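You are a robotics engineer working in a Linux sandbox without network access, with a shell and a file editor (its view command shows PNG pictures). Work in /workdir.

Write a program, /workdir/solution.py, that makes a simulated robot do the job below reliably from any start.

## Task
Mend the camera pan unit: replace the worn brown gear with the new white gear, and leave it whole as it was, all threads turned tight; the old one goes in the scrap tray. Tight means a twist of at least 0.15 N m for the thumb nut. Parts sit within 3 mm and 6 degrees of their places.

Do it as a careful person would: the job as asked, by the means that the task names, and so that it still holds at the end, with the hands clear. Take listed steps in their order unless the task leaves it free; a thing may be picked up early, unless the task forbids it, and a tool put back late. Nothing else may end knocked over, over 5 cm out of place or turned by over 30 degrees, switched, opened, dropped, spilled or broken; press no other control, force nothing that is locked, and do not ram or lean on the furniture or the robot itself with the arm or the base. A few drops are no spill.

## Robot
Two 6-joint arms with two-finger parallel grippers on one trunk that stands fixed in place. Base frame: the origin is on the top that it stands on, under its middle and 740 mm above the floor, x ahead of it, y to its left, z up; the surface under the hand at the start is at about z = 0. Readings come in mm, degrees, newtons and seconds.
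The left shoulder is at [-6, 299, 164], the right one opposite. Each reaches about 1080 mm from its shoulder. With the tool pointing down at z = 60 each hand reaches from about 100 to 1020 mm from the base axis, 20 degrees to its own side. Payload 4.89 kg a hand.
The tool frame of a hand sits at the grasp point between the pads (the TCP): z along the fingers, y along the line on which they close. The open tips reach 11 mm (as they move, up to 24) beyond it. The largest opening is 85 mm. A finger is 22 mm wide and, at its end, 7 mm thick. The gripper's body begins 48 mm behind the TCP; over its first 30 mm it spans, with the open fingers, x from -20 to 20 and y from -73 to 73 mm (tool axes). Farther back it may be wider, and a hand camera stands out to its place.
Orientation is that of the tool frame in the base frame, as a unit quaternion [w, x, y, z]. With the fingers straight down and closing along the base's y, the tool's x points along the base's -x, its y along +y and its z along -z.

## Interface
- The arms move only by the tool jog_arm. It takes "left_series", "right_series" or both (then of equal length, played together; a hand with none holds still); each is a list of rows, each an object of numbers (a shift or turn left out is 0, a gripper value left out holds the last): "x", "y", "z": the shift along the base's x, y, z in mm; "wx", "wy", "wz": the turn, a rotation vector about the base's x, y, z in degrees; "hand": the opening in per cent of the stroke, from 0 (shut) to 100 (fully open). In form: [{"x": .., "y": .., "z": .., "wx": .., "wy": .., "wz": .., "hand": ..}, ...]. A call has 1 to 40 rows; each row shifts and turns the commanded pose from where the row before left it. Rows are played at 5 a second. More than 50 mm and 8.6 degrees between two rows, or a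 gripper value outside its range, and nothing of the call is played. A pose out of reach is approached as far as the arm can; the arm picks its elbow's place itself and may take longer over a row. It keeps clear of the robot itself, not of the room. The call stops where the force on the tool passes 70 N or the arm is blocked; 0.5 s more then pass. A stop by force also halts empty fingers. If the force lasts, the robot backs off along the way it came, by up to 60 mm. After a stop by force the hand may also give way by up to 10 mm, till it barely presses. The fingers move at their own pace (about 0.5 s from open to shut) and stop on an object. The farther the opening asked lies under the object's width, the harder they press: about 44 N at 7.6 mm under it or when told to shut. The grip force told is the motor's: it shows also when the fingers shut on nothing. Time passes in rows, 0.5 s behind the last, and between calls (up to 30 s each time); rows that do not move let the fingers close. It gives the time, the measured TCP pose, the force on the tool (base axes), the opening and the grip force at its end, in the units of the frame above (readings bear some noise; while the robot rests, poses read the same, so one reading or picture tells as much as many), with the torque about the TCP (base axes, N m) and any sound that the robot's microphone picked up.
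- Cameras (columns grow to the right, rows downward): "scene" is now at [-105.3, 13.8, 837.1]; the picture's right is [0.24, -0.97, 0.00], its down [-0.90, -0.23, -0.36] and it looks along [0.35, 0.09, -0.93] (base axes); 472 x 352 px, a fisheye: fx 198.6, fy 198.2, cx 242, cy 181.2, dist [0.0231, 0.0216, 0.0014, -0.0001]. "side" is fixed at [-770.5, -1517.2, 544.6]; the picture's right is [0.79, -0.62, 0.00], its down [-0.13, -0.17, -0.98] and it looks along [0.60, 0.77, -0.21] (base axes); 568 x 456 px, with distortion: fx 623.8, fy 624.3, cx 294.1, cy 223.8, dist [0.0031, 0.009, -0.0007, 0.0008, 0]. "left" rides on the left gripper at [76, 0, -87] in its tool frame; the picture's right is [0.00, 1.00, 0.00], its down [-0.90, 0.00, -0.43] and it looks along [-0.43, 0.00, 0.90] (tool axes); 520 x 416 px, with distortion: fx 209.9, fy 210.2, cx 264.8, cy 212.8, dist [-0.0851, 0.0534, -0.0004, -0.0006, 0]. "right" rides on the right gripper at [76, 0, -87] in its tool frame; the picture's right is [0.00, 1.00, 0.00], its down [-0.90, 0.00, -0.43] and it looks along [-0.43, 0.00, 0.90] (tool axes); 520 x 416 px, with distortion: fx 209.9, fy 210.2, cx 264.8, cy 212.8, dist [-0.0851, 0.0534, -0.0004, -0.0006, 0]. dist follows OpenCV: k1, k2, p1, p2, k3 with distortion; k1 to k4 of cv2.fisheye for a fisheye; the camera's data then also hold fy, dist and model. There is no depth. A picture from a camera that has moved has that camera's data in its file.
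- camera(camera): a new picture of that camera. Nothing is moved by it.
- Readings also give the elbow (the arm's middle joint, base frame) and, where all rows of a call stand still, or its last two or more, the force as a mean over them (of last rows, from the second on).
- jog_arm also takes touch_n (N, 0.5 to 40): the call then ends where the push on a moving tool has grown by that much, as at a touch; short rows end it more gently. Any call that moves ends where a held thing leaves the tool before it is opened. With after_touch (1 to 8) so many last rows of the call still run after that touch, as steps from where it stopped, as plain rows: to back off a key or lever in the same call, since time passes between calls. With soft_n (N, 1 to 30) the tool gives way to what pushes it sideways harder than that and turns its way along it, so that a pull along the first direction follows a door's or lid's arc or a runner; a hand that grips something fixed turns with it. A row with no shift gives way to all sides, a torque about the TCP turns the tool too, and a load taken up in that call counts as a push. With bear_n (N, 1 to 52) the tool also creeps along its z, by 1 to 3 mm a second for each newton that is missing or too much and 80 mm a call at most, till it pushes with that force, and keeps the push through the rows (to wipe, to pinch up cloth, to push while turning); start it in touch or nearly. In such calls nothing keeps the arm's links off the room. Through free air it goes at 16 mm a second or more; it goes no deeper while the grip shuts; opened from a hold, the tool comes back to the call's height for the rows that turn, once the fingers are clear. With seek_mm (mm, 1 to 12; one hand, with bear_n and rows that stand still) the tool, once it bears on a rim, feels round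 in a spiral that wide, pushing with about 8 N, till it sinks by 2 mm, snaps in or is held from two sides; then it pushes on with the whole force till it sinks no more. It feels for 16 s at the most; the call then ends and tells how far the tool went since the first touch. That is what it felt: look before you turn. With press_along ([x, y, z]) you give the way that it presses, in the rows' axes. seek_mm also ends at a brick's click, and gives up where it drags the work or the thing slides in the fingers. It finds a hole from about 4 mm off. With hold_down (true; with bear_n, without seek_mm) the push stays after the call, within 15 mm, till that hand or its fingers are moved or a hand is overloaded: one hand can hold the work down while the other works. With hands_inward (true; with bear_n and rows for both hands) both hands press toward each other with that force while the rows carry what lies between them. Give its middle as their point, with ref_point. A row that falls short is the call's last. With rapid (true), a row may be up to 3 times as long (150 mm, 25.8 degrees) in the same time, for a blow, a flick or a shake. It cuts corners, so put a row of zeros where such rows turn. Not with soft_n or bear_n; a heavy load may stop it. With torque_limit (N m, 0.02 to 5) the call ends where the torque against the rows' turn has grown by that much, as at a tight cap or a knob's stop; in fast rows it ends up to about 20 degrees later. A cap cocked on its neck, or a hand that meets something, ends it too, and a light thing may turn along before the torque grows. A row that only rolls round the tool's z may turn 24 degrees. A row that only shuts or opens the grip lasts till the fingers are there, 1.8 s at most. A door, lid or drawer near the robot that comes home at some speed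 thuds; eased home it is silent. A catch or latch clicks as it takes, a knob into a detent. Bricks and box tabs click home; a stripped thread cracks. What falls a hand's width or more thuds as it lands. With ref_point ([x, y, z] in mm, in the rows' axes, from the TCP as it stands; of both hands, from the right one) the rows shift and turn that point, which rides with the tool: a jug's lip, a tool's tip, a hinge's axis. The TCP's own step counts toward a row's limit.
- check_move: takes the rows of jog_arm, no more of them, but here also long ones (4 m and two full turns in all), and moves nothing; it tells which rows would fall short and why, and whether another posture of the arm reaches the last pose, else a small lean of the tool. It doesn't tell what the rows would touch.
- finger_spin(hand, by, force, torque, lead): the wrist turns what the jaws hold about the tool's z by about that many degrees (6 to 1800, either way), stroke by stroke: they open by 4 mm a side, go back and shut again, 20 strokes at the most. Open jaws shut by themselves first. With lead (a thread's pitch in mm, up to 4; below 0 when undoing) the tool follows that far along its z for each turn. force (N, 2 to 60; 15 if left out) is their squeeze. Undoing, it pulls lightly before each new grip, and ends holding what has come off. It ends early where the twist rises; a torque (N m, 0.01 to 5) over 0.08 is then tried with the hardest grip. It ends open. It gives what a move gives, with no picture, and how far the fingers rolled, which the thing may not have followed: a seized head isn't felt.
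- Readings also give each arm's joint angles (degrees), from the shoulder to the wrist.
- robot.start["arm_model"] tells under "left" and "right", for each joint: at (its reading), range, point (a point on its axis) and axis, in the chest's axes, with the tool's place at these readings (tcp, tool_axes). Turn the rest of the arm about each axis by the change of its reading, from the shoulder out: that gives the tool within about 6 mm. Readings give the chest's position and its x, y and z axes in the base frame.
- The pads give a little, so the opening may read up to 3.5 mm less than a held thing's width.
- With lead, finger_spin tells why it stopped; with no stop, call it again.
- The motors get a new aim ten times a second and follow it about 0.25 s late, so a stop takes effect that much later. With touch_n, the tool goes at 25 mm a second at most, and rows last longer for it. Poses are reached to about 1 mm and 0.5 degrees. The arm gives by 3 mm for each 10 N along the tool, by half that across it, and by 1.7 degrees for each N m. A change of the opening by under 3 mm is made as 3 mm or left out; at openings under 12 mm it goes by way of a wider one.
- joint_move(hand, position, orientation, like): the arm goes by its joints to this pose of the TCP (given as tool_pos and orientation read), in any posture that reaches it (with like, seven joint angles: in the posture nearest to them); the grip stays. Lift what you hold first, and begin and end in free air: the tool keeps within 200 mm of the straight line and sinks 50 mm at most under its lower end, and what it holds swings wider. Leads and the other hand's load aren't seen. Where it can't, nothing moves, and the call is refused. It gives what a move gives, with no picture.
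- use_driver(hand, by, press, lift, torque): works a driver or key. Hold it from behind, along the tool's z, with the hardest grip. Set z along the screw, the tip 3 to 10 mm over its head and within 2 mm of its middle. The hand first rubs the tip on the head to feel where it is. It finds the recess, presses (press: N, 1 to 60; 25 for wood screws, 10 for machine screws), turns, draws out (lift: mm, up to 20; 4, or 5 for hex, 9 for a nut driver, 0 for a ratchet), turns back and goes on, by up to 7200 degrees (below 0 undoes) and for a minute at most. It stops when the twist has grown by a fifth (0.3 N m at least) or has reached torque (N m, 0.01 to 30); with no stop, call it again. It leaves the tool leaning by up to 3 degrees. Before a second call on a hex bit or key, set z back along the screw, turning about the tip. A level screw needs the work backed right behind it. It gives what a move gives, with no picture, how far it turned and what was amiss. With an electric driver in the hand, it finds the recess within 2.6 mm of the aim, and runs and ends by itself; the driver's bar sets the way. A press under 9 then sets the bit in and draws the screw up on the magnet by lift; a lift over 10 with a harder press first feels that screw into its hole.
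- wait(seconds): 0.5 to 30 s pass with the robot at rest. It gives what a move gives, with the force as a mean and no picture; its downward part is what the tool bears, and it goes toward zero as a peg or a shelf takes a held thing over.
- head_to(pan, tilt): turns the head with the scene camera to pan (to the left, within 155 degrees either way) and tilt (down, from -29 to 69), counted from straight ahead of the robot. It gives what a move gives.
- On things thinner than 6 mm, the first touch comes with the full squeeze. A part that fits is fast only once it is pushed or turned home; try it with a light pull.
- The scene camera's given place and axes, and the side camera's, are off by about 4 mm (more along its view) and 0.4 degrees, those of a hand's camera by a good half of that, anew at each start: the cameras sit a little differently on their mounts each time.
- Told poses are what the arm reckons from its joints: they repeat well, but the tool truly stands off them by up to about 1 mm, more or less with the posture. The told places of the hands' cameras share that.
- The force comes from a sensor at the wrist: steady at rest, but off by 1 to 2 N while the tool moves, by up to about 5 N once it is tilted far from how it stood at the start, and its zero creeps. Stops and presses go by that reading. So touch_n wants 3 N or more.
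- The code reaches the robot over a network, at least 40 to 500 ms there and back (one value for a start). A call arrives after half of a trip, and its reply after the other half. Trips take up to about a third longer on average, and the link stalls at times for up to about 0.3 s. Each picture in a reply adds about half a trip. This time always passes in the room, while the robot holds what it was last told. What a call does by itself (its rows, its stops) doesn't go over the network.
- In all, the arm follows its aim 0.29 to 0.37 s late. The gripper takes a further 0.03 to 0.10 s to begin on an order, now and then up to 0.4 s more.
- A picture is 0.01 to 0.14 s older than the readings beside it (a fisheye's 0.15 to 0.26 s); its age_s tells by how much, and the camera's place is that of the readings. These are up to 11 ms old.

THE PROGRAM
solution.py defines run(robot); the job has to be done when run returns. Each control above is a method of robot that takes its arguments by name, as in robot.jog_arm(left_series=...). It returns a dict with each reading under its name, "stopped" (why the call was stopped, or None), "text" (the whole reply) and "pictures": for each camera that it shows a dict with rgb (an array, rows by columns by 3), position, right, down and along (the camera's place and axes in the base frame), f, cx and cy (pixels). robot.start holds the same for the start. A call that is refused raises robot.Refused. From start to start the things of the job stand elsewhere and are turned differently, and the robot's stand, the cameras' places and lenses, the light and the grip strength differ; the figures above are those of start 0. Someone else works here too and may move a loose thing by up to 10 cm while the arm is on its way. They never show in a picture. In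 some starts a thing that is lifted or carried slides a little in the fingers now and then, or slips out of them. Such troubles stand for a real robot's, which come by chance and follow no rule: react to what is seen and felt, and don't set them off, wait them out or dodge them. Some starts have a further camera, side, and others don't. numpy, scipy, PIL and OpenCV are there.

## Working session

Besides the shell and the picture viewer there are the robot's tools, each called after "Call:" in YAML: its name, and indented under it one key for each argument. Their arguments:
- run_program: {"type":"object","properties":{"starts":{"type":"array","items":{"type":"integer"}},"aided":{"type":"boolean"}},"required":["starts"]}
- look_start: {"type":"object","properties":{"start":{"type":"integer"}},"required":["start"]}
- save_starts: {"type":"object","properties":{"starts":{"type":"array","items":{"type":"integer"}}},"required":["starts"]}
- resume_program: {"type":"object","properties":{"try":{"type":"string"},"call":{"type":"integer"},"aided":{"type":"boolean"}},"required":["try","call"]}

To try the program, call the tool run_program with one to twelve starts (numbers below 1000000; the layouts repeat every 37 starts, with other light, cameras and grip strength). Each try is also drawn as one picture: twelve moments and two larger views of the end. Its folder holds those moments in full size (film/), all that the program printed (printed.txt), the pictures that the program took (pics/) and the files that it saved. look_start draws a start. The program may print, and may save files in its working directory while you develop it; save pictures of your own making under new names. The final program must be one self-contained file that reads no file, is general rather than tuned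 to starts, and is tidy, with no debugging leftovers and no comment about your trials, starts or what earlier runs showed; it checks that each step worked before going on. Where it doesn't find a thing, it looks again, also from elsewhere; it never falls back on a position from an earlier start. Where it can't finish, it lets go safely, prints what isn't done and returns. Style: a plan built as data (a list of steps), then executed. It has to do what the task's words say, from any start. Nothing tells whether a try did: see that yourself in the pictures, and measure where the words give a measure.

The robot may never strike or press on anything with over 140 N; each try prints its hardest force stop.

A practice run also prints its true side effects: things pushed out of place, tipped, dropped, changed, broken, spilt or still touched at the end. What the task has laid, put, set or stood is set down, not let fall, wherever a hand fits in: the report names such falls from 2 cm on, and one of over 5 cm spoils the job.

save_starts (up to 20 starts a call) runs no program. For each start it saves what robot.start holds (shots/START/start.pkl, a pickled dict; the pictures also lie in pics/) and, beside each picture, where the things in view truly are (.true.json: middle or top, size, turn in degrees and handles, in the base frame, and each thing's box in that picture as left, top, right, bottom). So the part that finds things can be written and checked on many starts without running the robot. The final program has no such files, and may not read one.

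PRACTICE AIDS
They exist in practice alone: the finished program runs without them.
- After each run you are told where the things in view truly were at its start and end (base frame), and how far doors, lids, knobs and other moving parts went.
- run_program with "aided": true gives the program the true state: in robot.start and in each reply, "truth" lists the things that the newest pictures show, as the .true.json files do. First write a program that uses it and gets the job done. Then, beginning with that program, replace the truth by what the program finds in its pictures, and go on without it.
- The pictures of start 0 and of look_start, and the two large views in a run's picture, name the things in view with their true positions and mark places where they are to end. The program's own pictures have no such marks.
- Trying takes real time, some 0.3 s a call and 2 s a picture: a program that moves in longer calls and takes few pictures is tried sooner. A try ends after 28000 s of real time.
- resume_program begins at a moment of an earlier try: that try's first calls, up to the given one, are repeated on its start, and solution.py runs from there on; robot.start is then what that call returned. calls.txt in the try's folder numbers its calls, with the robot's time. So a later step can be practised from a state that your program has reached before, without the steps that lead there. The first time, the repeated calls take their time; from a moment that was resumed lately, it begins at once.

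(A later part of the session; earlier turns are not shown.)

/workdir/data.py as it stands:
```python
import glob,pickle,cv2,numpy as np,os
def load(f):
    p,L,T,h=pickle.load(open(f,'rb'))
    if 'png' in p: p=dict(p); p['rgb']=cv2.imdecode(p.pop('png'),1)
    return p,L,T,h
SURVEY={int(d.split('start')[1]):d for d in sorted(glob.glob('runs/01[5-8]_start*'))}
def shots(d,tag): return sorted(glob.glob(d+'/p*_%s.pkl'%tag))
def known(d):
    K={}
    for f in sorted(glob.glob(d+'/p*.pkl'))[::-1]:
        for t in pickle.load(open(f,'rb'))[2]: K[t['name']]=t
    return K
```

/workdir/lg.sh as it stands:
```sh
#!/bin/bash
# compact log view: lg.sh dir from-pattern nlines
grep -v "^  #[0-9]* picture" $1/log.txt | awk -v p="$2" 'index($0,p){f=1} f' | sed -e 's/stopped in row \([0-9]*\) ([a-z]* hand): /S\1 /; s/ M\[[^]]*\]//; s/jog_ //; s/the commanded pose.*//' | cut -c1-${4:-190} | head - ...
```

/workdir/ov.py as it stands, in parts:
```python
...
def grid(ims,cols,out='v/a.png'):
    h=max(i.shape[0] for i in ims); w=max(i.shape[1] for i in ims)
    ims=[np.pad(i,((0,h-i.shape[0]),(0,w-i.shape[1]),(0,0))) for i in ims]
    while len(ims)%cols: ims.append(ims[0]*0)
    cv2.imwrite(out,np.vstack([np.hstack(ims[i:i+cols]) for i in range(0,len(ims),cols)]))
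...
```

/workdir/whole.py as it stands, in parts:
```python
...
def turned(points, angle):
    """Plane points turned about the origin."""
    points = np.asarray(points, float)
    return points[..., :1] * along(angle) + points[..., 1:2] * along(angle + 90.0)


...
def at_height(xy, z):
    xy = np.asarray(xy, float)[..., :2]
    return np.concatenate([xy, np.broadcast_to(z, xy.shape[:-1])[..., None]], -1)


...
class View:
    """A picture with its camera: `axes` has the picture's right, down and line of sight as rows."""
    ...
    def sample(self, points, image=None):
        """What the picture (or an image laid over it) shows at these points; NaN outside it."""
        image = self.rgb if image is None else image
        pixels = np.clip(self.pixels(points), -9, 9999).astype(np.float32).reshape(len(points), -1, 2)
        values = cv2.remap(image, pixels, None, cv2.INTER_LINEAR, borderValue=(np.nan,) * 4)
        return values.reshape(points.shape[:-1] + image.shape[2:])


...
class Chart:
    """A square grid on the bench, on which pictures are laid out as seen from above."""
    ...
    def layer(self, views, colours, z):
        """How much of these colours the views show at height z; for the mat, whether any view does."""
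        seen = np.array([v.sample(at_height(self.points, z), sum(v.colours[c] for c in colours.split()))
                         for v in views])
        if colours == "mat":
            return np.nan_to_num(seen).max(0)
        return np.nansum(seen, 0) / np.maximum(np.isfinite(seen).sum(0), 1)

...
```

View /workdir/runs/026_start67/film.png

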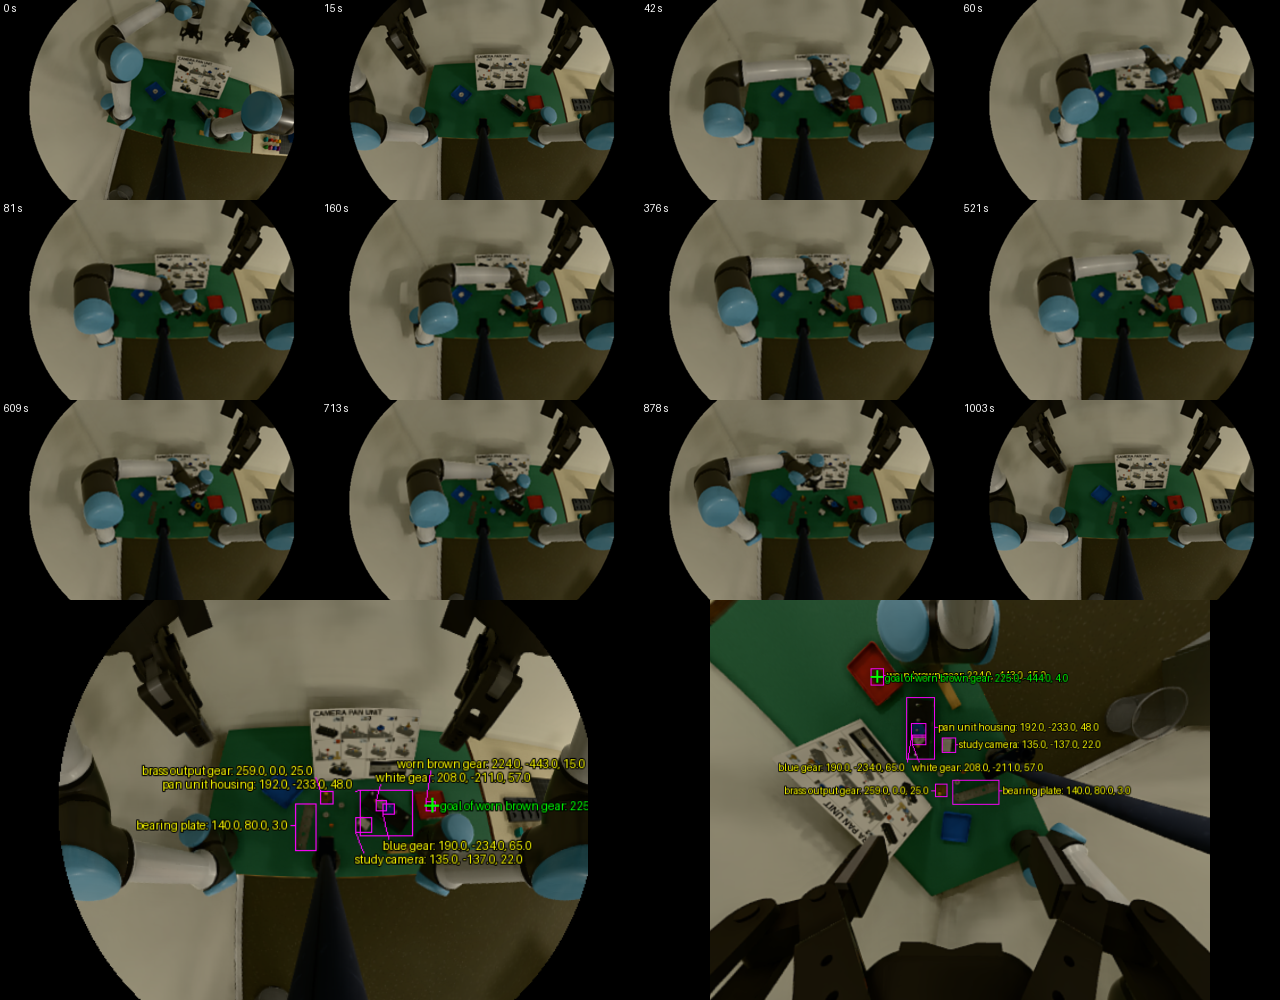

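```bash
cd /workdir && cat > t21.py <<'E'
from ov import *
import pickle
s=pickle.load(open(sorted(glob.glob('shots/*/start.pkl'))[0],'rb'))
for k,v in s['arm_model']['left'].items(): print(k,np.round(np.array(v,float),1).tolist())
rows=[]
for d in sorted(glob.glob('runs/026_start*')):
    for f in sorted(glob.glob(d+'/p*.pkl')):
        p,L,T,h=pickle.load(open(f,'rb'))
        if h=='scene': continue
        sg=1 if h=='left' else -1
        base=np.array([60,420*sg]); t=np.array(L[h+'_tool_pos']); e=np.array(L[h+'_elbow'])
        dx,dy=t[:2]-base; r=np.hypot(dx,dy); hd=np.degrees(np.arctan2(dy,dx)+sg*np.arcsin(134/r))
        el=turned(e[:2]-base,-hd)
        rows.append((sg,r,t[2],hd,el[0],el[1]*sg,e[2],e[0],e[1],int(d.split('start')[1])))
a=np.array(rows)
def model(p,r,z):
    rad=np.sqrt(r**2-134**2)-100; dz=z+p[0]; dist=np.hypot(rad,dz)
    ang=np.arctan2(dz,rad)+np.arccos((425**2+dist**2-392**2)/(2*425*dist))
    return 425*np.cos(ang),164+425*np.sin(ang)
sol=least_squares(lambda p: np.r_[model(p,a[:,1],a[:,2])[0]-a[:,4],model(p,a[:,1],a[:,2])[1]-a[:,6]],[100.])
print(sol.x,np.abs(sol.fun).max(),np.abs(sol.fun).mean(),'lateral',a[:,5].min(),a[:,5].max())
l=a[a[:,0]>0]; print(l[np.argsort(-l[:,8])[:8]])
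l=a[a[:,0]<0]; print(l[np.argsort(l[:,8])[:8]])
for r,z in [(347,178),(355,213),(300,185),(300,30),(245,185),(245,30),(400,185),(400,30),(450,185),(350,420)]: print(r,z,model(sol.x,r,z))
E
python3 t21.py; cat t13.py
```

```text
at [28.5, 21.1, 0.0, 63.9, 84.9, 90.0, 28.5]
range [[-170.0, 170.0], [-95.0, 112.0], [0.0, 0.0], [2.0, 164.0], [-66.0, 273.0], [-170.0, 170.0], [-175.0, 175.0]]
point [[60.0, 420.0, 0.0], [-5.9, 298.7, 0.0], [-5.9, 298.7, 0.0], [190.9, 340.9, 396.6], [534.1, 154.5, 430.7], [473.4, 42.9, 430.7], [561.2, -4.8, 330.6]]
axis [[0.0, 0.0, -1.0], [0.5, 0.9, 0.0], [0.0, 0.0, 0.0], [0.5, 0.9, 0.0], [-0.5, -0.9, 0.0], [0.9, -0.5, -0.0], [0.0, -0.0, 1.0]]
slides [0.0, 0.0, 0.0, 0.0, 0.0, 0.0, 0.0]
tcp [561.0, -4.7, 188.6]
tool_axes [[-1.0, -0.0, 0.0], [-0.0, 1.0, 0.0], [-0.0, 0.0, -1.0]]
from ov import *
import sys
ims=[]
for s in map(int,sys.argv[1:]):
    d=SURVEY[s];K=known(d)
    vs=[View(load(shots(d,t)[0])[0]) for t in['scene','idleL','idleR']]
    b=Bench(); b.survey(vs); p=b.poses[UNIT]; print(s,p,K['pan unit housing'])
    for v in vs:
        im=v.rgb.astype(np.uint8)[...,::-1].copy()
        for pose,c in ((p,(0,0,255)),(Pose(*K['pan unit housing']['centre'][:2],K['pan unit housing']['yaw']),(0,255,255))):
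            q=v.pixels(pose.place([[95,40,44],[-95,40,44],[-95,-40,44],[95,-40,44]]))
            cv2.polylines(im,[q.astype(np.int32)],True,c)
        ims.append(cv2.resize(im,None,fx=1.25,fy=1.25))
    for c,z in (('mat',30),('dark',44),('light',84)):
        ims.append(cv2.cvtColor(cv2.resize((b.chart.layer(vs,c,z)[::-1,::-1]*255).astype(np.uint8),None,fx=2,fy=2),cv2.COLOR_GRAY2BGR))
grid(ims,3)/workdir/t21.py:18: RuntimeWarning: invalid value encountered in arccos
  ang=np.arctan2(dz,rad)+np.arccos((425**2+dist**2-392**2)/(2*425*dist))
Traceback (most recent call last):
  File "/workdir/t21.py", line 20, in <module>
    sol=least_squares(lambda p: np.r_[model(p,a[:,1],a[:,2])[0]-a[:,4],model(p,a[:,1],a[:,2])[1]-a[:,6]],[100.])
ValueError: Residuals are not finite in the initial point.
```

```bash
cd /workdir && sed -i 's/\[100.\])/[78.])/; s/np.arccos((425\*\*2+dist\*\*2-392\*\*2)\/(2\*425\*dist))/np.arccos(np.clip((425**2+dist**2-392**2)\/(2*425*dist),-1,1))/' t21.py && python3 t21.py | tail -32
cat > t22.py <<'E'
from ov import *
ims=[]
for s in range(37):
    d=SURVEY[s]
    vs=[View(load(shots(d,t)[0])[0]) for t in['scene','idleL','idleR']]
    ch=Chart((200,0),900,6)
    im=np.nanmedian(np.array([v.sample(at_height(ch.points,0.)) for v in vs]),0)
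    im=(255*(np.nan_to_num(im)/255)**0.6).astype(np.uint8)[...,::-1]
    mat=ch.layer(vs,'mat',0.)>0.5
    lab,n=ndimage.label(ndimage.binary_opening(mat,iterations=2)); big=lab==np.argmax(np.bincount(lab.ravel())[1:])+1
    P=ch.points[big]
    print(s,'x',np.percentile(P[:,0],[0.3,99.7]).round(),'y',np.percentile(P[:,1],[0.3,99.7]).round(), cv2.minAreaRect(P.astype(np.float32))[2])
    im=im[::-1,::-1][50:230].copy(); cv2.putText(im,str(s),(4,16),0,0.6,(0,255,255),2)
    ims.append(im)
grid(ims,6)
E
python3 t22.py 2>/dev/null
```

```text
point [[60.0, 420.0, 0.0], [-5.9, 298.7, 0.0], [-5.9, 298.7, 0.0], [190.9, 340.9, 396.6], [534.1, 154.5, 430.7], [473.4, 42.9, 430.7], [561.2, -4.8, 330.6]]
axis [[0.0, 0.0, -1.0], [0.5, 0.9, 0.0], [0.0, 0.0, 0.0], [0.5, 0.9, 0.0], [-0.5, -0.9, 0.0], [0.9, -0.5, -0.0], [0.0, -0.0, 1.0]]
slides [0.0, 0.0, 0.0, 0.0, 0.0, 0.0, 0.0]
tcp [561.0, -4.7, 188.6]
tool_axes [[-1.0, -0.0, 0.0], [-0.0, 1.0, 0.0], [-0.0, 0.0, -1.0]]
[78.03] 4.464835572732682 0.43432187761467506 lateral -7.800711242230847 -5.57953922481893
[[   1.00  276.12  175.50  -75.57 -239.09   -6.62  516.10   -6.00  649.90   53.00]
 [   1.00  352.46  175.40  -56.33 -136.40   -6.35  566.00  -20.90  530.00   57.00]
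 [   1.00  353.78  135.10  -65.09 -111.30   -6.74  573.90    7.00  518.10   53.00]
 [   1.00  358.50  175.30  -50.23 -129.81   -7.63  569.10  -28.90  514.90   57.00]
 [   1.00  358.78  174.50  -50.21 -128.53   -7.61  569.00  -28.10  513.90   57.00]
 [   1.00  354.66  134.70  -50.28 -110.26   -7.20  575.10  -16.00  500.20   53.00]
 [   1.00  263.33  134.90  -21.06 -239.26   -7.57  515.10 -166.00  498.90   40.00]
 [   1.00  366.49  174.80  -44.67 -118.27   -7.09  572.00  -29.10  498.10   57.00]]
[[  -1.00  261.12  135.00   38.64 -244.02   -5.58  512.10 -134.10 -568.00   59.00]
 [  -1.00  280.97  174.80   40.97 -229.99   -6.49  521.00 -117.90 -565.90   67.00]
 [  -1.00  291.82  175.50   44.27 -215.93   -7.70  529.90 -100.00 -565.20   51.00]
 [  -1.00  351.73  175.70   52.90 -138.71   -7.68  566.00  -29.80 -526.00   57.00]
 [  -1.00  328.97  142.20   43.82 -148.04   -7.63  561.90  -52.10 -517.00   59.00]
 [  -1.00  328.25  139.00   43.56 -146.01   -6.23  563.10  -50.10 -516.10   59.00]
 [  -1.00  335.63  134.90   48.58 -134.25   -6.91  567.00  -34.00 -516.10   57.00]
 [  -1.00  305.56  290.20   28.08 -217.94   -7.48  529.00 -135.80 -516.00   67.00]]
347 178 (np.float64(-144.6742338737024), np.float64(563.617774946332))
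355 213 (np.float64(-148.3042657334994), np.float64(562.2848789061011))
300 185 (np.float64(-208.63878847834917), np.float64(534.2632252091566))
300 30 (np.float64(-70.00810029929607), np.float64(583.1943056536952))
245 185 (np.float64(-283.1711688403384), np.float64(480.9212664647113))
245 30 (np.float64(-165.86417114381425), np.float64(555.2979385721007))
400 185 (np.float64(-83.75278398377084), np.float64(580.665898742587))
400 30 (np.float64(43.24245340199822), np.float64(586.7943829141726))
450 185 (np.float64(-27.800547767845682), np.float64(588.0897659031725))
350 420 (np.float64(-155.07375465949417), np.float64(559.6982823008043))
0 x [-52.00 638.00] y [-636.00  594.00] 89.64412689208984
1 x [-52.00 638.00] y [-588.00  648.00] 89.55926513671875
2 x [-154.00  536.00] y [-732.00  600.00] 90.0
3 x [-52.00 644.00] y [-690.00  546.00] -0.0
4 x [-52.00 644.00] y [-594.00  642.00] 90.0
5 x [-52.00 638.00] y [-642.00  606.00] 90.0
6 x [-52.00 638.00] y [-642.00  600.00] 90.0
7 x [-106.00  590.00] y [-684.00  582.00] 89.6629638671875
8 x [-82.00 644.00] y [-732.00  510.00] 88.47246551513672
9 x [-52.00 644.00] y [-636.00  594.00] 89.56594848632812
10 x [-106.00  590.00] y [-588.00  642.00] 90.0
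11 x [-52.00 638.00] y [-642.00  594.00] 89.58179473876953
12 x [-58.00 638.00] y [-636.00  600.00] -0.0
13 x [-58.00 650.00] y [-636.00  600.00] 90.0
14 x [-52.00 644.00] y [-738.00  588.00] 90.0
15 x [-52.00 638.00] y [-588.00  648.00] 90.0
16 x [-340.00  356.00] y [-594.00  642.00] 90.0
17 x [-52.00 650.00] y [-630.00  600.00] 89.4974136352539
18 x [-52.00 638.00] y [-642.00  594.00] 90.0
19 x [-58.00 638.00] y [-642.00  606.00] 90.0
20 x [-340.00  356.00] y [-498.00  738.00] 0.35367316007614136
21 x [-52.00 632.00] y [-636.00  594.00] 90.0
22 x [-82.00 650.00] y [-636.00  606.00] 89.64191436767578
23 x [-58.00 638.00] y [-684.00  650.00] 0.0
24 x [-100.00  602.00] y [-594.00  642.00] 89.67630004882812
25 x [-52.00 644.00] y [-732.00  492.00] 90.0
26 x [-58.00 638.00] y [-636.00  606.00] 90.0
27 x [-106.00  596.00] y [-690.00  558.00] 90.0
28 x [-58.00 638.00] y [-636.00  600.00] 89.54886627197266
29 x [-52.00 644.00] y [-642.00  600.00] 89.67991638183594
30 x [-58.00 640.00] y [-732.00  600.00] 90.0
31 x [-52.00 638.00] y [-636.00  600.00] 90.0
32 x [-52.00 644.00] y [-636.00  606.00] 90.0
33 x [-52.00 638.00] y [-636.00  594.00] 89.65691375732422
34 x [-52.00 644.00] y [-636.00  594.00] 89.51853942871094
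35 x [-76.00 638.00] y [-738.00  668.00] 90.0
36 x [-58.00 638.00] y [-588.00  654.00] 89.5523910522461
```

View /workdir/v/a.png

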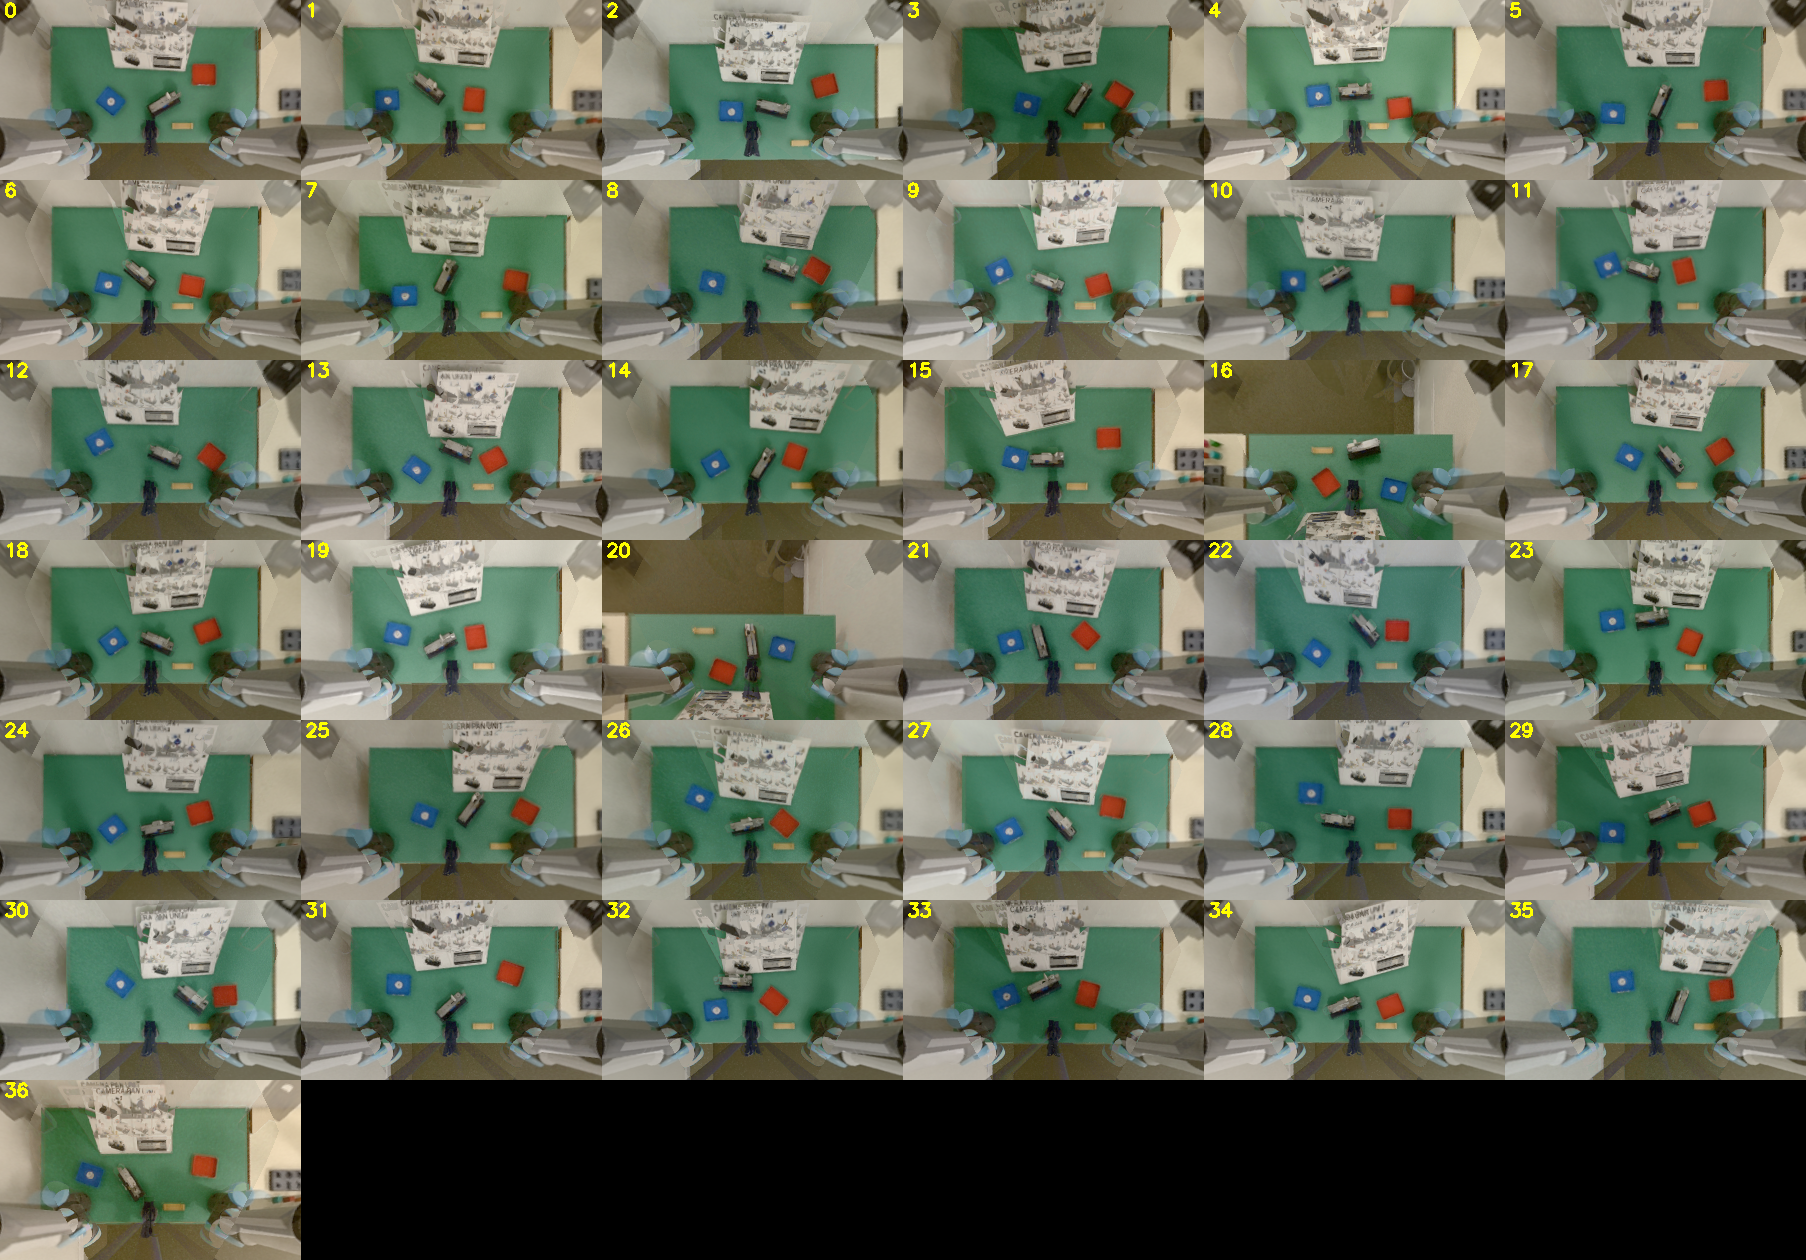

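```bash
cd /workdir && ./lg.sh runs/026_start51 "== take_off bearing plate" 40 200; echo ------; ./lg.sh runs/026_start57 "== take_off bearing plate" 40 200;  echo ...; ./lg.sh runs/026_start57 "== put_on new white" 130 220 | grep -v "share \|match"
```

```text
== take_off bearing plate
== take bearing plate
  #85 469s l [203.0, 6.4, 175.2] yaw 56.9 F[1.1, 0.2, -0.5] w33.5  
     match (160.80 -57.54 yaw -33.05 z 0.0) score 0.86
     outline (160.71 -56.71 yaw -33.35 z 0.0) share 0.96
   > find pan unit (160.71 -56.71 yaw -33.35 z 0.0)
     T pan unit housing [161.0, -57.0, 48.0] -33.0 0 [0.0, 96.0]
  !! straddle bearing plate OutOfReach('the left hand has no room or reach')
  !! take bearing plate OutOfReach('the left hand has no room or reach')
  !! take_off bearing plate OutOfReach('the left hand has no room or reach')
== recover 
  #87 471s l [202.9, 6.5, 175.2] yaw 57.0 F[0.9, 0.3, -0.3] w47.5  
== take_off bearing plate
== withdraw 
  #88 475s l [199.4, 100.9, 420.2] yaw -60.3 F[0.6, 0.2, -0.3] w47.5  
  #89 477s l [63.6, 146.3, 678.8] yaw -60.0 F[1.0, 0.7, -0.3] w47.5  
  #90 479s r [198.7, -100.0, 420.2] yaw 59.9 F[-0.1, -0.8, 0.2] w85.3  
  #92 481s r [201.8, 6.8, 290.5] yaw 56.5 F[0.7, -0.4, 0.0] w85.3  
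     match (163.21 -59.21 yaw -33.35 z 0.0) score 0.87
     outline (160.81 -56.89 yaw -33.31 z 0.0) share 0.85
  #95 488s r [152.1, -143.1, 175.5] yaw -123.5 F[0.7, -0.3, 0.3] w85.3  
  #98 491s r [202.7, -84.5, 175.3] yaw -33.2 F[-0.3, -0.8, 0.5] w85.3  
  #101 495s r [168.8, 28.7, 175.5] yaw 56.9 F[0.0, -1.1, -0.2] w85.3  
  #104 497s r [235.5, -15.5, 175.3] yaw 56.8 F[0.3, 0.1, -0.2] w85.3  
  #107 501s r [118.9, -29.5, 175.3] yaw 146.6 F[0.8, -0.3, -0.2] w85.3  
     outline (160.81 -56.89 yaw -33.31 z 0.0) share 0.85
     outline (158.35 -56.38 yaw -33.33 z 0.0) share 0.89
     outline (160.79 -59.19 yaw -33.39 z 0.0) share 0.92
     outline (159.61 -56.02 yaw -33.23 z 0.0) share 0.93
     outline (161.35 -57.37 yaw -33.20 z 0.0) share 0.91
     outline (159.98 -55.17 yaw -33.31 z 0.0) share 0.90
   > calibrate  ('right', [0.37, 1.02, -6.93, 0.02, -0.07, -0.14, -0.16], '(160.36 -57.14 yaw -33.39 z 0.0)')
== take bearing plate
  #110 505s r [202.5, 6.9, 174.9] yaw 56.5 F[-0.2, -0.5, 0.3] w85.3  
     match (160.36 -57.14 yaw -33.39 z 0.0) score 0.86
     outline (160.28 -56.98 yaw -33.37 z 0.0) share 0.96
   > find pan unit (160.28 -56.98 yaw -33.37 z 0.0)
     T pan unit housing [161.0, -57.0, 48.0] -33.0 0 [0.0, 96.0]
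  !! straddle bearing plate OutOfReach('the right hand has no room or reach')
  !! take bearing plate OutOfReach('the right hand has no room or reach')
------
== take_off bearing plate
== take bearing plate
  #86 466s r [171.4, 78.4, 174.6] yaw 96.6 F[0.3, -0.1, -0.2] w33.5  
     match (180.48 2.78 yaw 6.86 z 0.0) score 0.87
     outline (179.91 2.71 yaw 7.33 z 0.0) share 1.00
   > find pan unit (179.91 2.71 yaw 7.33 z 0.0)
     T pan unit housing [180.0, 3.0, 48.0] 7.0 0 [0.0, 96.0]
  #89 469s r [180.9, 2.9, 185.6] yaw 7.5 F[0.1, 0.6, -0.1] w54.9  
  #90 470s r [181.0, 2.2, 145.1] yaw 7.5 F[-0.1, 0.0, 0.0] w54.9  
  #92 473s r [180.5, 2.6, 102.1] yaw 7.5 F[-0.1, 0.4, 0.2] w54.9 {'touch_n': 5.0} 
   > straddle bearing plate 0.0
  #93 475s r [180.4, 2.6, 102.1] yaw 7.5 F[-0.2, 0.6, -0.4] w40.0  
  #94 477s r [180.4, 2.3, 130.5] yaw 7.5 F[0.2, 0.1, -0.7] w0.0  S8 the held thing left the tool
  !! take bearing plate Trouble('the bearing plate slipped out of the fingers')
  !! take_off bearing plate Trouble('the bearing plate slipped out of the fingers')
== recover 
  #95 478s r [180.3, 2.3, 130.6] yaw 7.5 F[0.1, 0.4, -0.6] w14.0  
  #96 480s r [180.2, 2.5, 185.1] yaw 7.5 F[-0.1, 0.0, -0.5] w14.0  
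== take_off bearing plate
== take bearing plate
  #98 483s r [189.0, -72.9, 174.5] yaw -82.8 F[-0.3, 0.8, 0.3] w14.0  
     match (179.91 2.71 yaw 7.33 z 0.0) score 0.85
     outline (179.90 2.51 yaw 7.38 z 0.0) share 1.00
   > find pan unit (179.90 2.51 yaw 7.38 z 0.0)
     T pan unit housing [180.0, 3.0, 48.0] 7.0 0 [0.0, 96.0]
  #101 487s r [180.1, 2.5, 185.4] yaw 7.6 F[-0.1, 0.1, -0.6] w54.9  
  #102 488s r [180.0, 2.4, 144.6] yaw 7.5 F[0.2, 0.6, 0.0] w54.9  
  #104 491s r [180.3, 2.5, 101.1] yaw 7.5 F[-0.1, 0.3, 0.0] w54.9 {'touch_n': 5.0} 
   > straddle bearing plate 0.0
  #105 493s r [180.2, 2.5, 101.1] yaw 7.5 F[0.0, -1.0, 1.5] w40.0  
  #106 495s r [179.6, 2.5, 138.7] yaw 7.5 F[0.2, 0.2, -1.5] w40.0  
  #107 496s r [179.6, 2.3, 184.4] yaw 7.5 F[-0.4, 0.2, -1.7] w40.0  
== park 
  #109 500s r [299.8, 119.5, 184.5] yaw -82.7 F[-0.9, 0.1, -1.0] w40.0  
  #110 502s r [299.7, 118.9, 52.0] yaw -82.6 F[-0.3, 0.1, -1.1] w40.0  
  #111 504s r [299.6, 119.4, 23.9] yaw -82.6 F[-0.2, 0.4, 0.4] w40.0 {'touch_n': 3.5} S12 TOUCH
  #112 506s r [299.6, 119.4, 23.9] yaw -82.6 F[-0.2, 0.1, 0.0] w55.6  
  #113 508s r [299.4, 119.0, 185.1] yaw -82.6 F[-0.1, 0.0, -0.4] w55.6  
== take_off spacer
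== take spacer
...
== put_on new white gear
  #192 613s r [83.6, 246.5, 185.0] yaw 37.4 F[0.0, 0.2, -0.1] w29.9  
  #193 616s r [170.4, 77.0, 175.2] yaw 97.3 F[-0.4, 0.2, -0.6] w29.9  
   > find pan unit (180.15 2.35 yaw 7.30 z 0.0)
     T pan unit housing [180.0, 3.0, 48.0] 7.0 0 [0.0, 96.0]
== take new white gear
  #196 618s r [162.4, -100.1, 185.0] yaw 80.0 F[-0.1, 0.3, -0.1] w29.9  
  #197 619s r [163.1, -100.6, 134.9] yaw 80.0 F[0.2, 0.3, -0.3] w29.9  
   > find new white gear (152.01 -175.37 yaw 80.00 z 4.0)
     T white gear [152.0, -175.0, 15.0] 75.0 0 [4.0, 26.0]
  !! straddle new white gear OutOfReach('the right hand has no room or reach')
  !! take new white gear OutOfReach('the right hand has no room or reach')
  !! put_on new white gear OutOfReach('the right hand has no room or reach')
== recover 
  #199 620s r [163.2, -100.5, 135.1] yaw 80.0 F[0.1, 0.2, 0.1] w43.9  
  #200 621s r [163.1, -100.3, 185.5] yaw 80.0 F[-0.2, -0.3, -0.6] w43.9  
== put_on new white gear
== withdraw 
  #201 623s r [170.3, -88.3, 219.0] yaw 76.7 F[-0.2, -0.4, -0.5] w43.9  the right forearm leant on something, up to 64 N | hardest press of base, trunk or arm so far: 63 N | stops so far: 1 | S3 the arm was blocked (fore
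  !! withdraw  OutOfReach('the right hand did not get where it was sent')
  !! put_on new white gear OutOfReach('the right hand did not get where it was sent')
== recover 
  #202 624s r [170.4, -88.1, 219.0] yaw 76.7 F[-0.1, -0.6, -0.2] w58.0  hardest press of base, trunk or arm so far: 63 N | stops so far: 1
== put_on new white gear
== withdraw 
  #203 626s r [182.2, -92.0, 292.0] yaw 70.3 F[-0.4, 0.1, -0.1] w58.0  the right forearm leant on something, up to 57 N | hardest press of base, trunk or arm so far: 63 N | stops so far: 2 | S4 the arm was blocked (forea
  !! withdraw  OutOfReach('the right hand did not get where it was sent')
  !! put_on new white gear OutOfReach('the right hand did not get where it was sent')
== recover 
== put_on new white gear
== withdraw 
  #204 627s r [199.9, -100.0, 420.1] yaw 60.0 F[0.1, 0.5, -0.8] w58.0  the right forearm leant on something, up to 14 N | hardest press of base, trunk or arm so far: 63 N | stops so far: 2
  #205 629s r [63.9, -146.3, 680.6] yaw 60.1 F[-0.2, -0.2, -1.0] w58.0  hardest press of base, trunk or arm so far: 63 N | stops so far: 2
  #206 632s l [199.4, 100.2, 419.9] yaw -59.8 F[-0.6, -1.1, -0.1] w85.3  hardest press of base, trunk or arm so far: 63 N | stops so far: 2
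  #208 633s l [189.4, -73.2, 289.2] yaw -82.6 F[0.0, -0.3, -0.4] w85.3  hardest press of base, trunk or arm so far: 63 N | stops so far: 2
  #211 637s l [129.4, -2.6, 175.0] yaw -172.9 F[0.8, -1.4, -0.9] w85.3  hardest press of base, trunk or arm so far: 63 N | stops so far: 2
  #214 641s l [228.2, -66.5, 175.2] yaw -82.6 F[-0.9, -0.7, -0.7] w85.3  hardest press of base, trunk or arm so far: 63 N | stops so far: 2
  #217 642s l [149.1, -76.4, 175.4] yaw -82.8 F[-0.2, -1.4, -0.5] w85.3  hardest press of base, trunk or arm so far: 63 N | stops so far: 2
  #220 646s l [228.8, 10.6, 175.3] yaw 7.1 F[-0.1, -0.3, -1.1] w85.3  hardest press of base, trunk or arm so far: 63 N | stops so far: 2
  #223 649s l [208.4, 84.9, 174.8] yaw 97.3 F[0.7, -0.7, -1.2] w85.3  hardest press of base, trunk or arm so far: 63 N | stops so far: 2
  #226 651s l [129.2, 74.4, 175.4] yaw 97.2 F[0.5, -0.6, -0.4] w85.3  hardest press of base, trunk or arm so far: 63 N | stops so far: 2
   > calibrate  ('left', [0.39, 0.08, -1.16, 0.3, -0.24, 0.2, -0.62], '(179.90 2.93 yaw 7.53 z 0.0)')
  #229 652s l [169.7, 78.7, 175.3] yaw 97.2 F[-0.8, -0.7, -0.9] w85.3  hardest press of base, trunk or arm so far: 63 N | stops so far: 2
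   > find pan unit (180.28 2.77 yaw 7.48 z 0.0)
     T pan unit housing [180.0, 3.0, 48.0] 7.0 0 [0.0, 96.0]
== take new white gear
  #232 654s l [164.4, -99.6, 184.5] yaw 80.2 F[0.3, -0.4, -0.8] w85.3  hardest press of base, trunk or arm so far: 63 N | stops so far: 2
  #233 655s l [164.8, -99.9, 134.9] yaw 80.2 F[-0.6, -0.5, -1.1] w85.3  hardest press of base, trunk or arm so far: 63 N | stops so far: 2
   > find new white gear (152.13 -175.06 yaw 80.00 z 4.0)
     T white gear [152.0, -175.0, 15.0] 75.0 0 [4.0, 26.0]
  #236 657s l [165.3, -100.4, 185.2] yaw 80.2 F[0.1, -0.7, -1.7] w85.3  hardest press of base, trunk or arm so far: 63 N | stops so far: 2
  #237 658s l [151.6, -174.8, 184.7] yaw 79.8 F[0.2, 0.1, -1.2] w30.4  hardest press of base, trunk or arm so far: 63 N | stops so far: 2
  #238 659s l [152.1, -174.7, 58.8] yaw 79.8 F[0.5, -0.7, -0.2] w30.4  hardest press of base, trunk or arm so far: 63 N | stops so far: 2
  #240 661s l [152.2, -175.0, 37.2] yaw 79.8 F[0.0, -0.9, -0.5] w30.4 {'touch_n': 5.0} hardest press of base, trunk or arm so far: 63 N | stops so far: 2
   > straddle new white gear 0.0
  #241 662s l [152.2, -174.9, 37.3] yaw 80.3 F[0.2, -0.3, -0.1] w12.5  hardest press of base, trunk or arm so far: 63 N | stops so far: 2
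  #242 664s l [152.1, -174.6, 185.2] yaw 80.3 F[-0.3, -0.9, -1.2] w12.5  hardest press of base, trunk or arm so far: 63 N | stops so far: 2
== fit new white gear
  #244 667s l [153.4, -1.6, 184.7] yaw 7.3 F[-0.3, -1.2, -1.0] w12.5  hardest press of base, trunk or arm so far: 63 N | stops so far: 2
  #245 668s l [153.5, -0.8, 132.2] yaw 7.3 F[-0.2, -0.1, -0.7] w12.5  hardest press of base, trunk or arm so far: 63 N | stops so far: 2
  #247 670s l [153.8, -0.8, 128.0] yaw 7.3 F[-0.3, -1.2, 0.2] w12.5  hardest press of base, trunk or arm so far: 63 N | stops so far: 2
  #248 677s l [153.5, -1.0, 79.2] yaw 7.3 F[-0.1, -0.1, -0.2] w12.5 {'touch_n': 3.5} hardest press of base, trunk or arm so far: 63 N | stops so far: 2 | S35 TOUCH
  #249 678s l [153.5, -1.0, 79.2] yaw 7.3 F[-0.2, -0.3, -0.6] w29.9  hardest press of base, trunk or arm so far: 63 N | stops so far: 2
  #250 680s l [153.2, -0.6, 185.0] yaw 7.3 F[0.2, -0.5, -0.8] w29.9  hardest press of base, trunk or arm so far: 63 N | stops so far: 2
  #252 683s l [170.0, 78.5, 174.5] yaw 97.7 F[-0.4, -1.4, -0.7] w29.9  hardest press of base, trunk or arm so far: 63 N | stops so far: 2
   > find pan unit (180.07 2.96 yaw 7.53 z 0.0)
     T pan unit housing [180.0, 3.0, 48.0] 7.0 0 [0.0, 96.0]
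== put_on blue gear
== withdraw 
  #254 689s l [198.8, 99.7, 418.3] yaw -59.7 F[0.3, -1.6, -0.9] w29.9  hardest press of base, trunk or arm so far: 63 N | stops so far: 2
  #255 690s l [199.9, 100.6, 420.0] yaw -60.3 F[0.1, -1.0, -1.3] w29.9  hardest press of base, trunk or arm so far: 63 N | stops so far: 2
  #256 692s l [63.5, 146.1, 679.2] yaw -60.0 F[0.2, -1.3, -0.5] w29.9  hardest press of base, trunk or arm so far: 63 N | stops so far: 2
  #257 694s r [199.7, -100.3, 419.8] yaw 60.1 F[0.0, -0.2, -0.1] w58.0  hardest press of base, trunk or arm so far: 63 N | stops so far: 2
  #259 696s r [169.7, 78.1, 175.3] yaw 97.6 F[-0.2, 0.5, -0.3] w58.0  hardest press of base, trunk or arm so far: 63 N | stops so far: 2
   > find pan unit (180.11 2.96 yaw 7.31 z 0.0)
     T pan unit housing [180.0, 3.0, 48.0] 7.0 0 [0.0, 96.0]
== take blue gear
  #262 698s r [350.1, 29.6, 185.0] yaw 67.2 F[0.2, 0.2, 0.0] w58.0  hardest press of base, trunk or arm so far: 63 N | stops so far: 2
  #263 700s r [350.3, 30.1, 135.2] yaw 67.3 F[0.3, 0.0, -0.3] w58.0  hardest press of base, trunk or arm so far: 63 N | stops so far: 2
   > find blue gear (320.33 -40.43 yaw 7.34 z 0.0)
     T blue gear [321.0, -40.0, 11.0] 8.0 0 [0.0, 22.0]
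  #266 701s r [350.2, 29.7, 184.9] yaw 67.3 F[-0.1, 0.3, -0.4] w58.0  hardest press of base, trunk or arm so far: 63 N | stops so far: 2
  #267 704s r [320.0, -39.7, 184.8] yaw 7.5 F[-0.1, 0.4, -0.3] w29.9  hardest press of base, trunk or arm so far: 63 N | stops so far: 2
  #268 705s r [319.8, -39.9, 54.9] yaw 7.6 F[0.0, 0.3, 0.0] w29.9  hardest press of base, trunk or arm so far: 63 N | stops so far: 2
  #270 707s r [320.4, -39.4, 40.0] yaw 7.6 F[0.0, 0.3, 0.6] w29.9 {'touch_n': 5.0} hardest press of base, trunk or arm so far: 63 N | stops so far: 2 | S6 TOUCH
  !! straddle blue gear Trouble('the fingers met something on their way down to the blue gear')
  !! take blue gear Trouble('the fingers met something on their way down to the blue gear')
  !! put_on blue gear Trouble('the fingers met something on their way down to the blue gear')
== recover 
  #271 708s r [320.3, -39.5, 39.9] yaw 7.6 F[-0.1, 0.1, 0.1] w43.9  hardest press of base, trunk or arm so far: 63 N | stops so far: 2
  #272 710s r [319.5, -40.0, 184.8] yaw 7.6 F[-0.3, 0.3, -1.0] w43.9  hardest press of base, trunk or arm so far: 63 N | stops so far: 2
== put_on blue gear
  #274 713s r [170.1, 78.2, 174.6] yaw 97.2 F[-0.2, -0.3, -0.1] w43.9  hardest press of base, trunk or arm so far: 63 N | stops so far: 2
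   > find pan unit (179.90 2.52 yaw 7.27 z 0.0)
     T pan unit housing [180.0, 3.0, 48.0] 7.0 0 [0.0, 96.0]
== take blue gear
  #277 715s r [349.7, 29.5, 184.7] yaw 67.2 F[-0.6, 0.2, 0.0] w43.9  hardest press of base, trunk or arm so far: 63 N | stops so far: 2
  #278 716s r [349.8, 29.7, 134.6] yaw 67.2 F[-0.1, 0.1, -0.2] w43.9  hardest press of base, trunk or arm so far: 63 N | stops so far: 2
```

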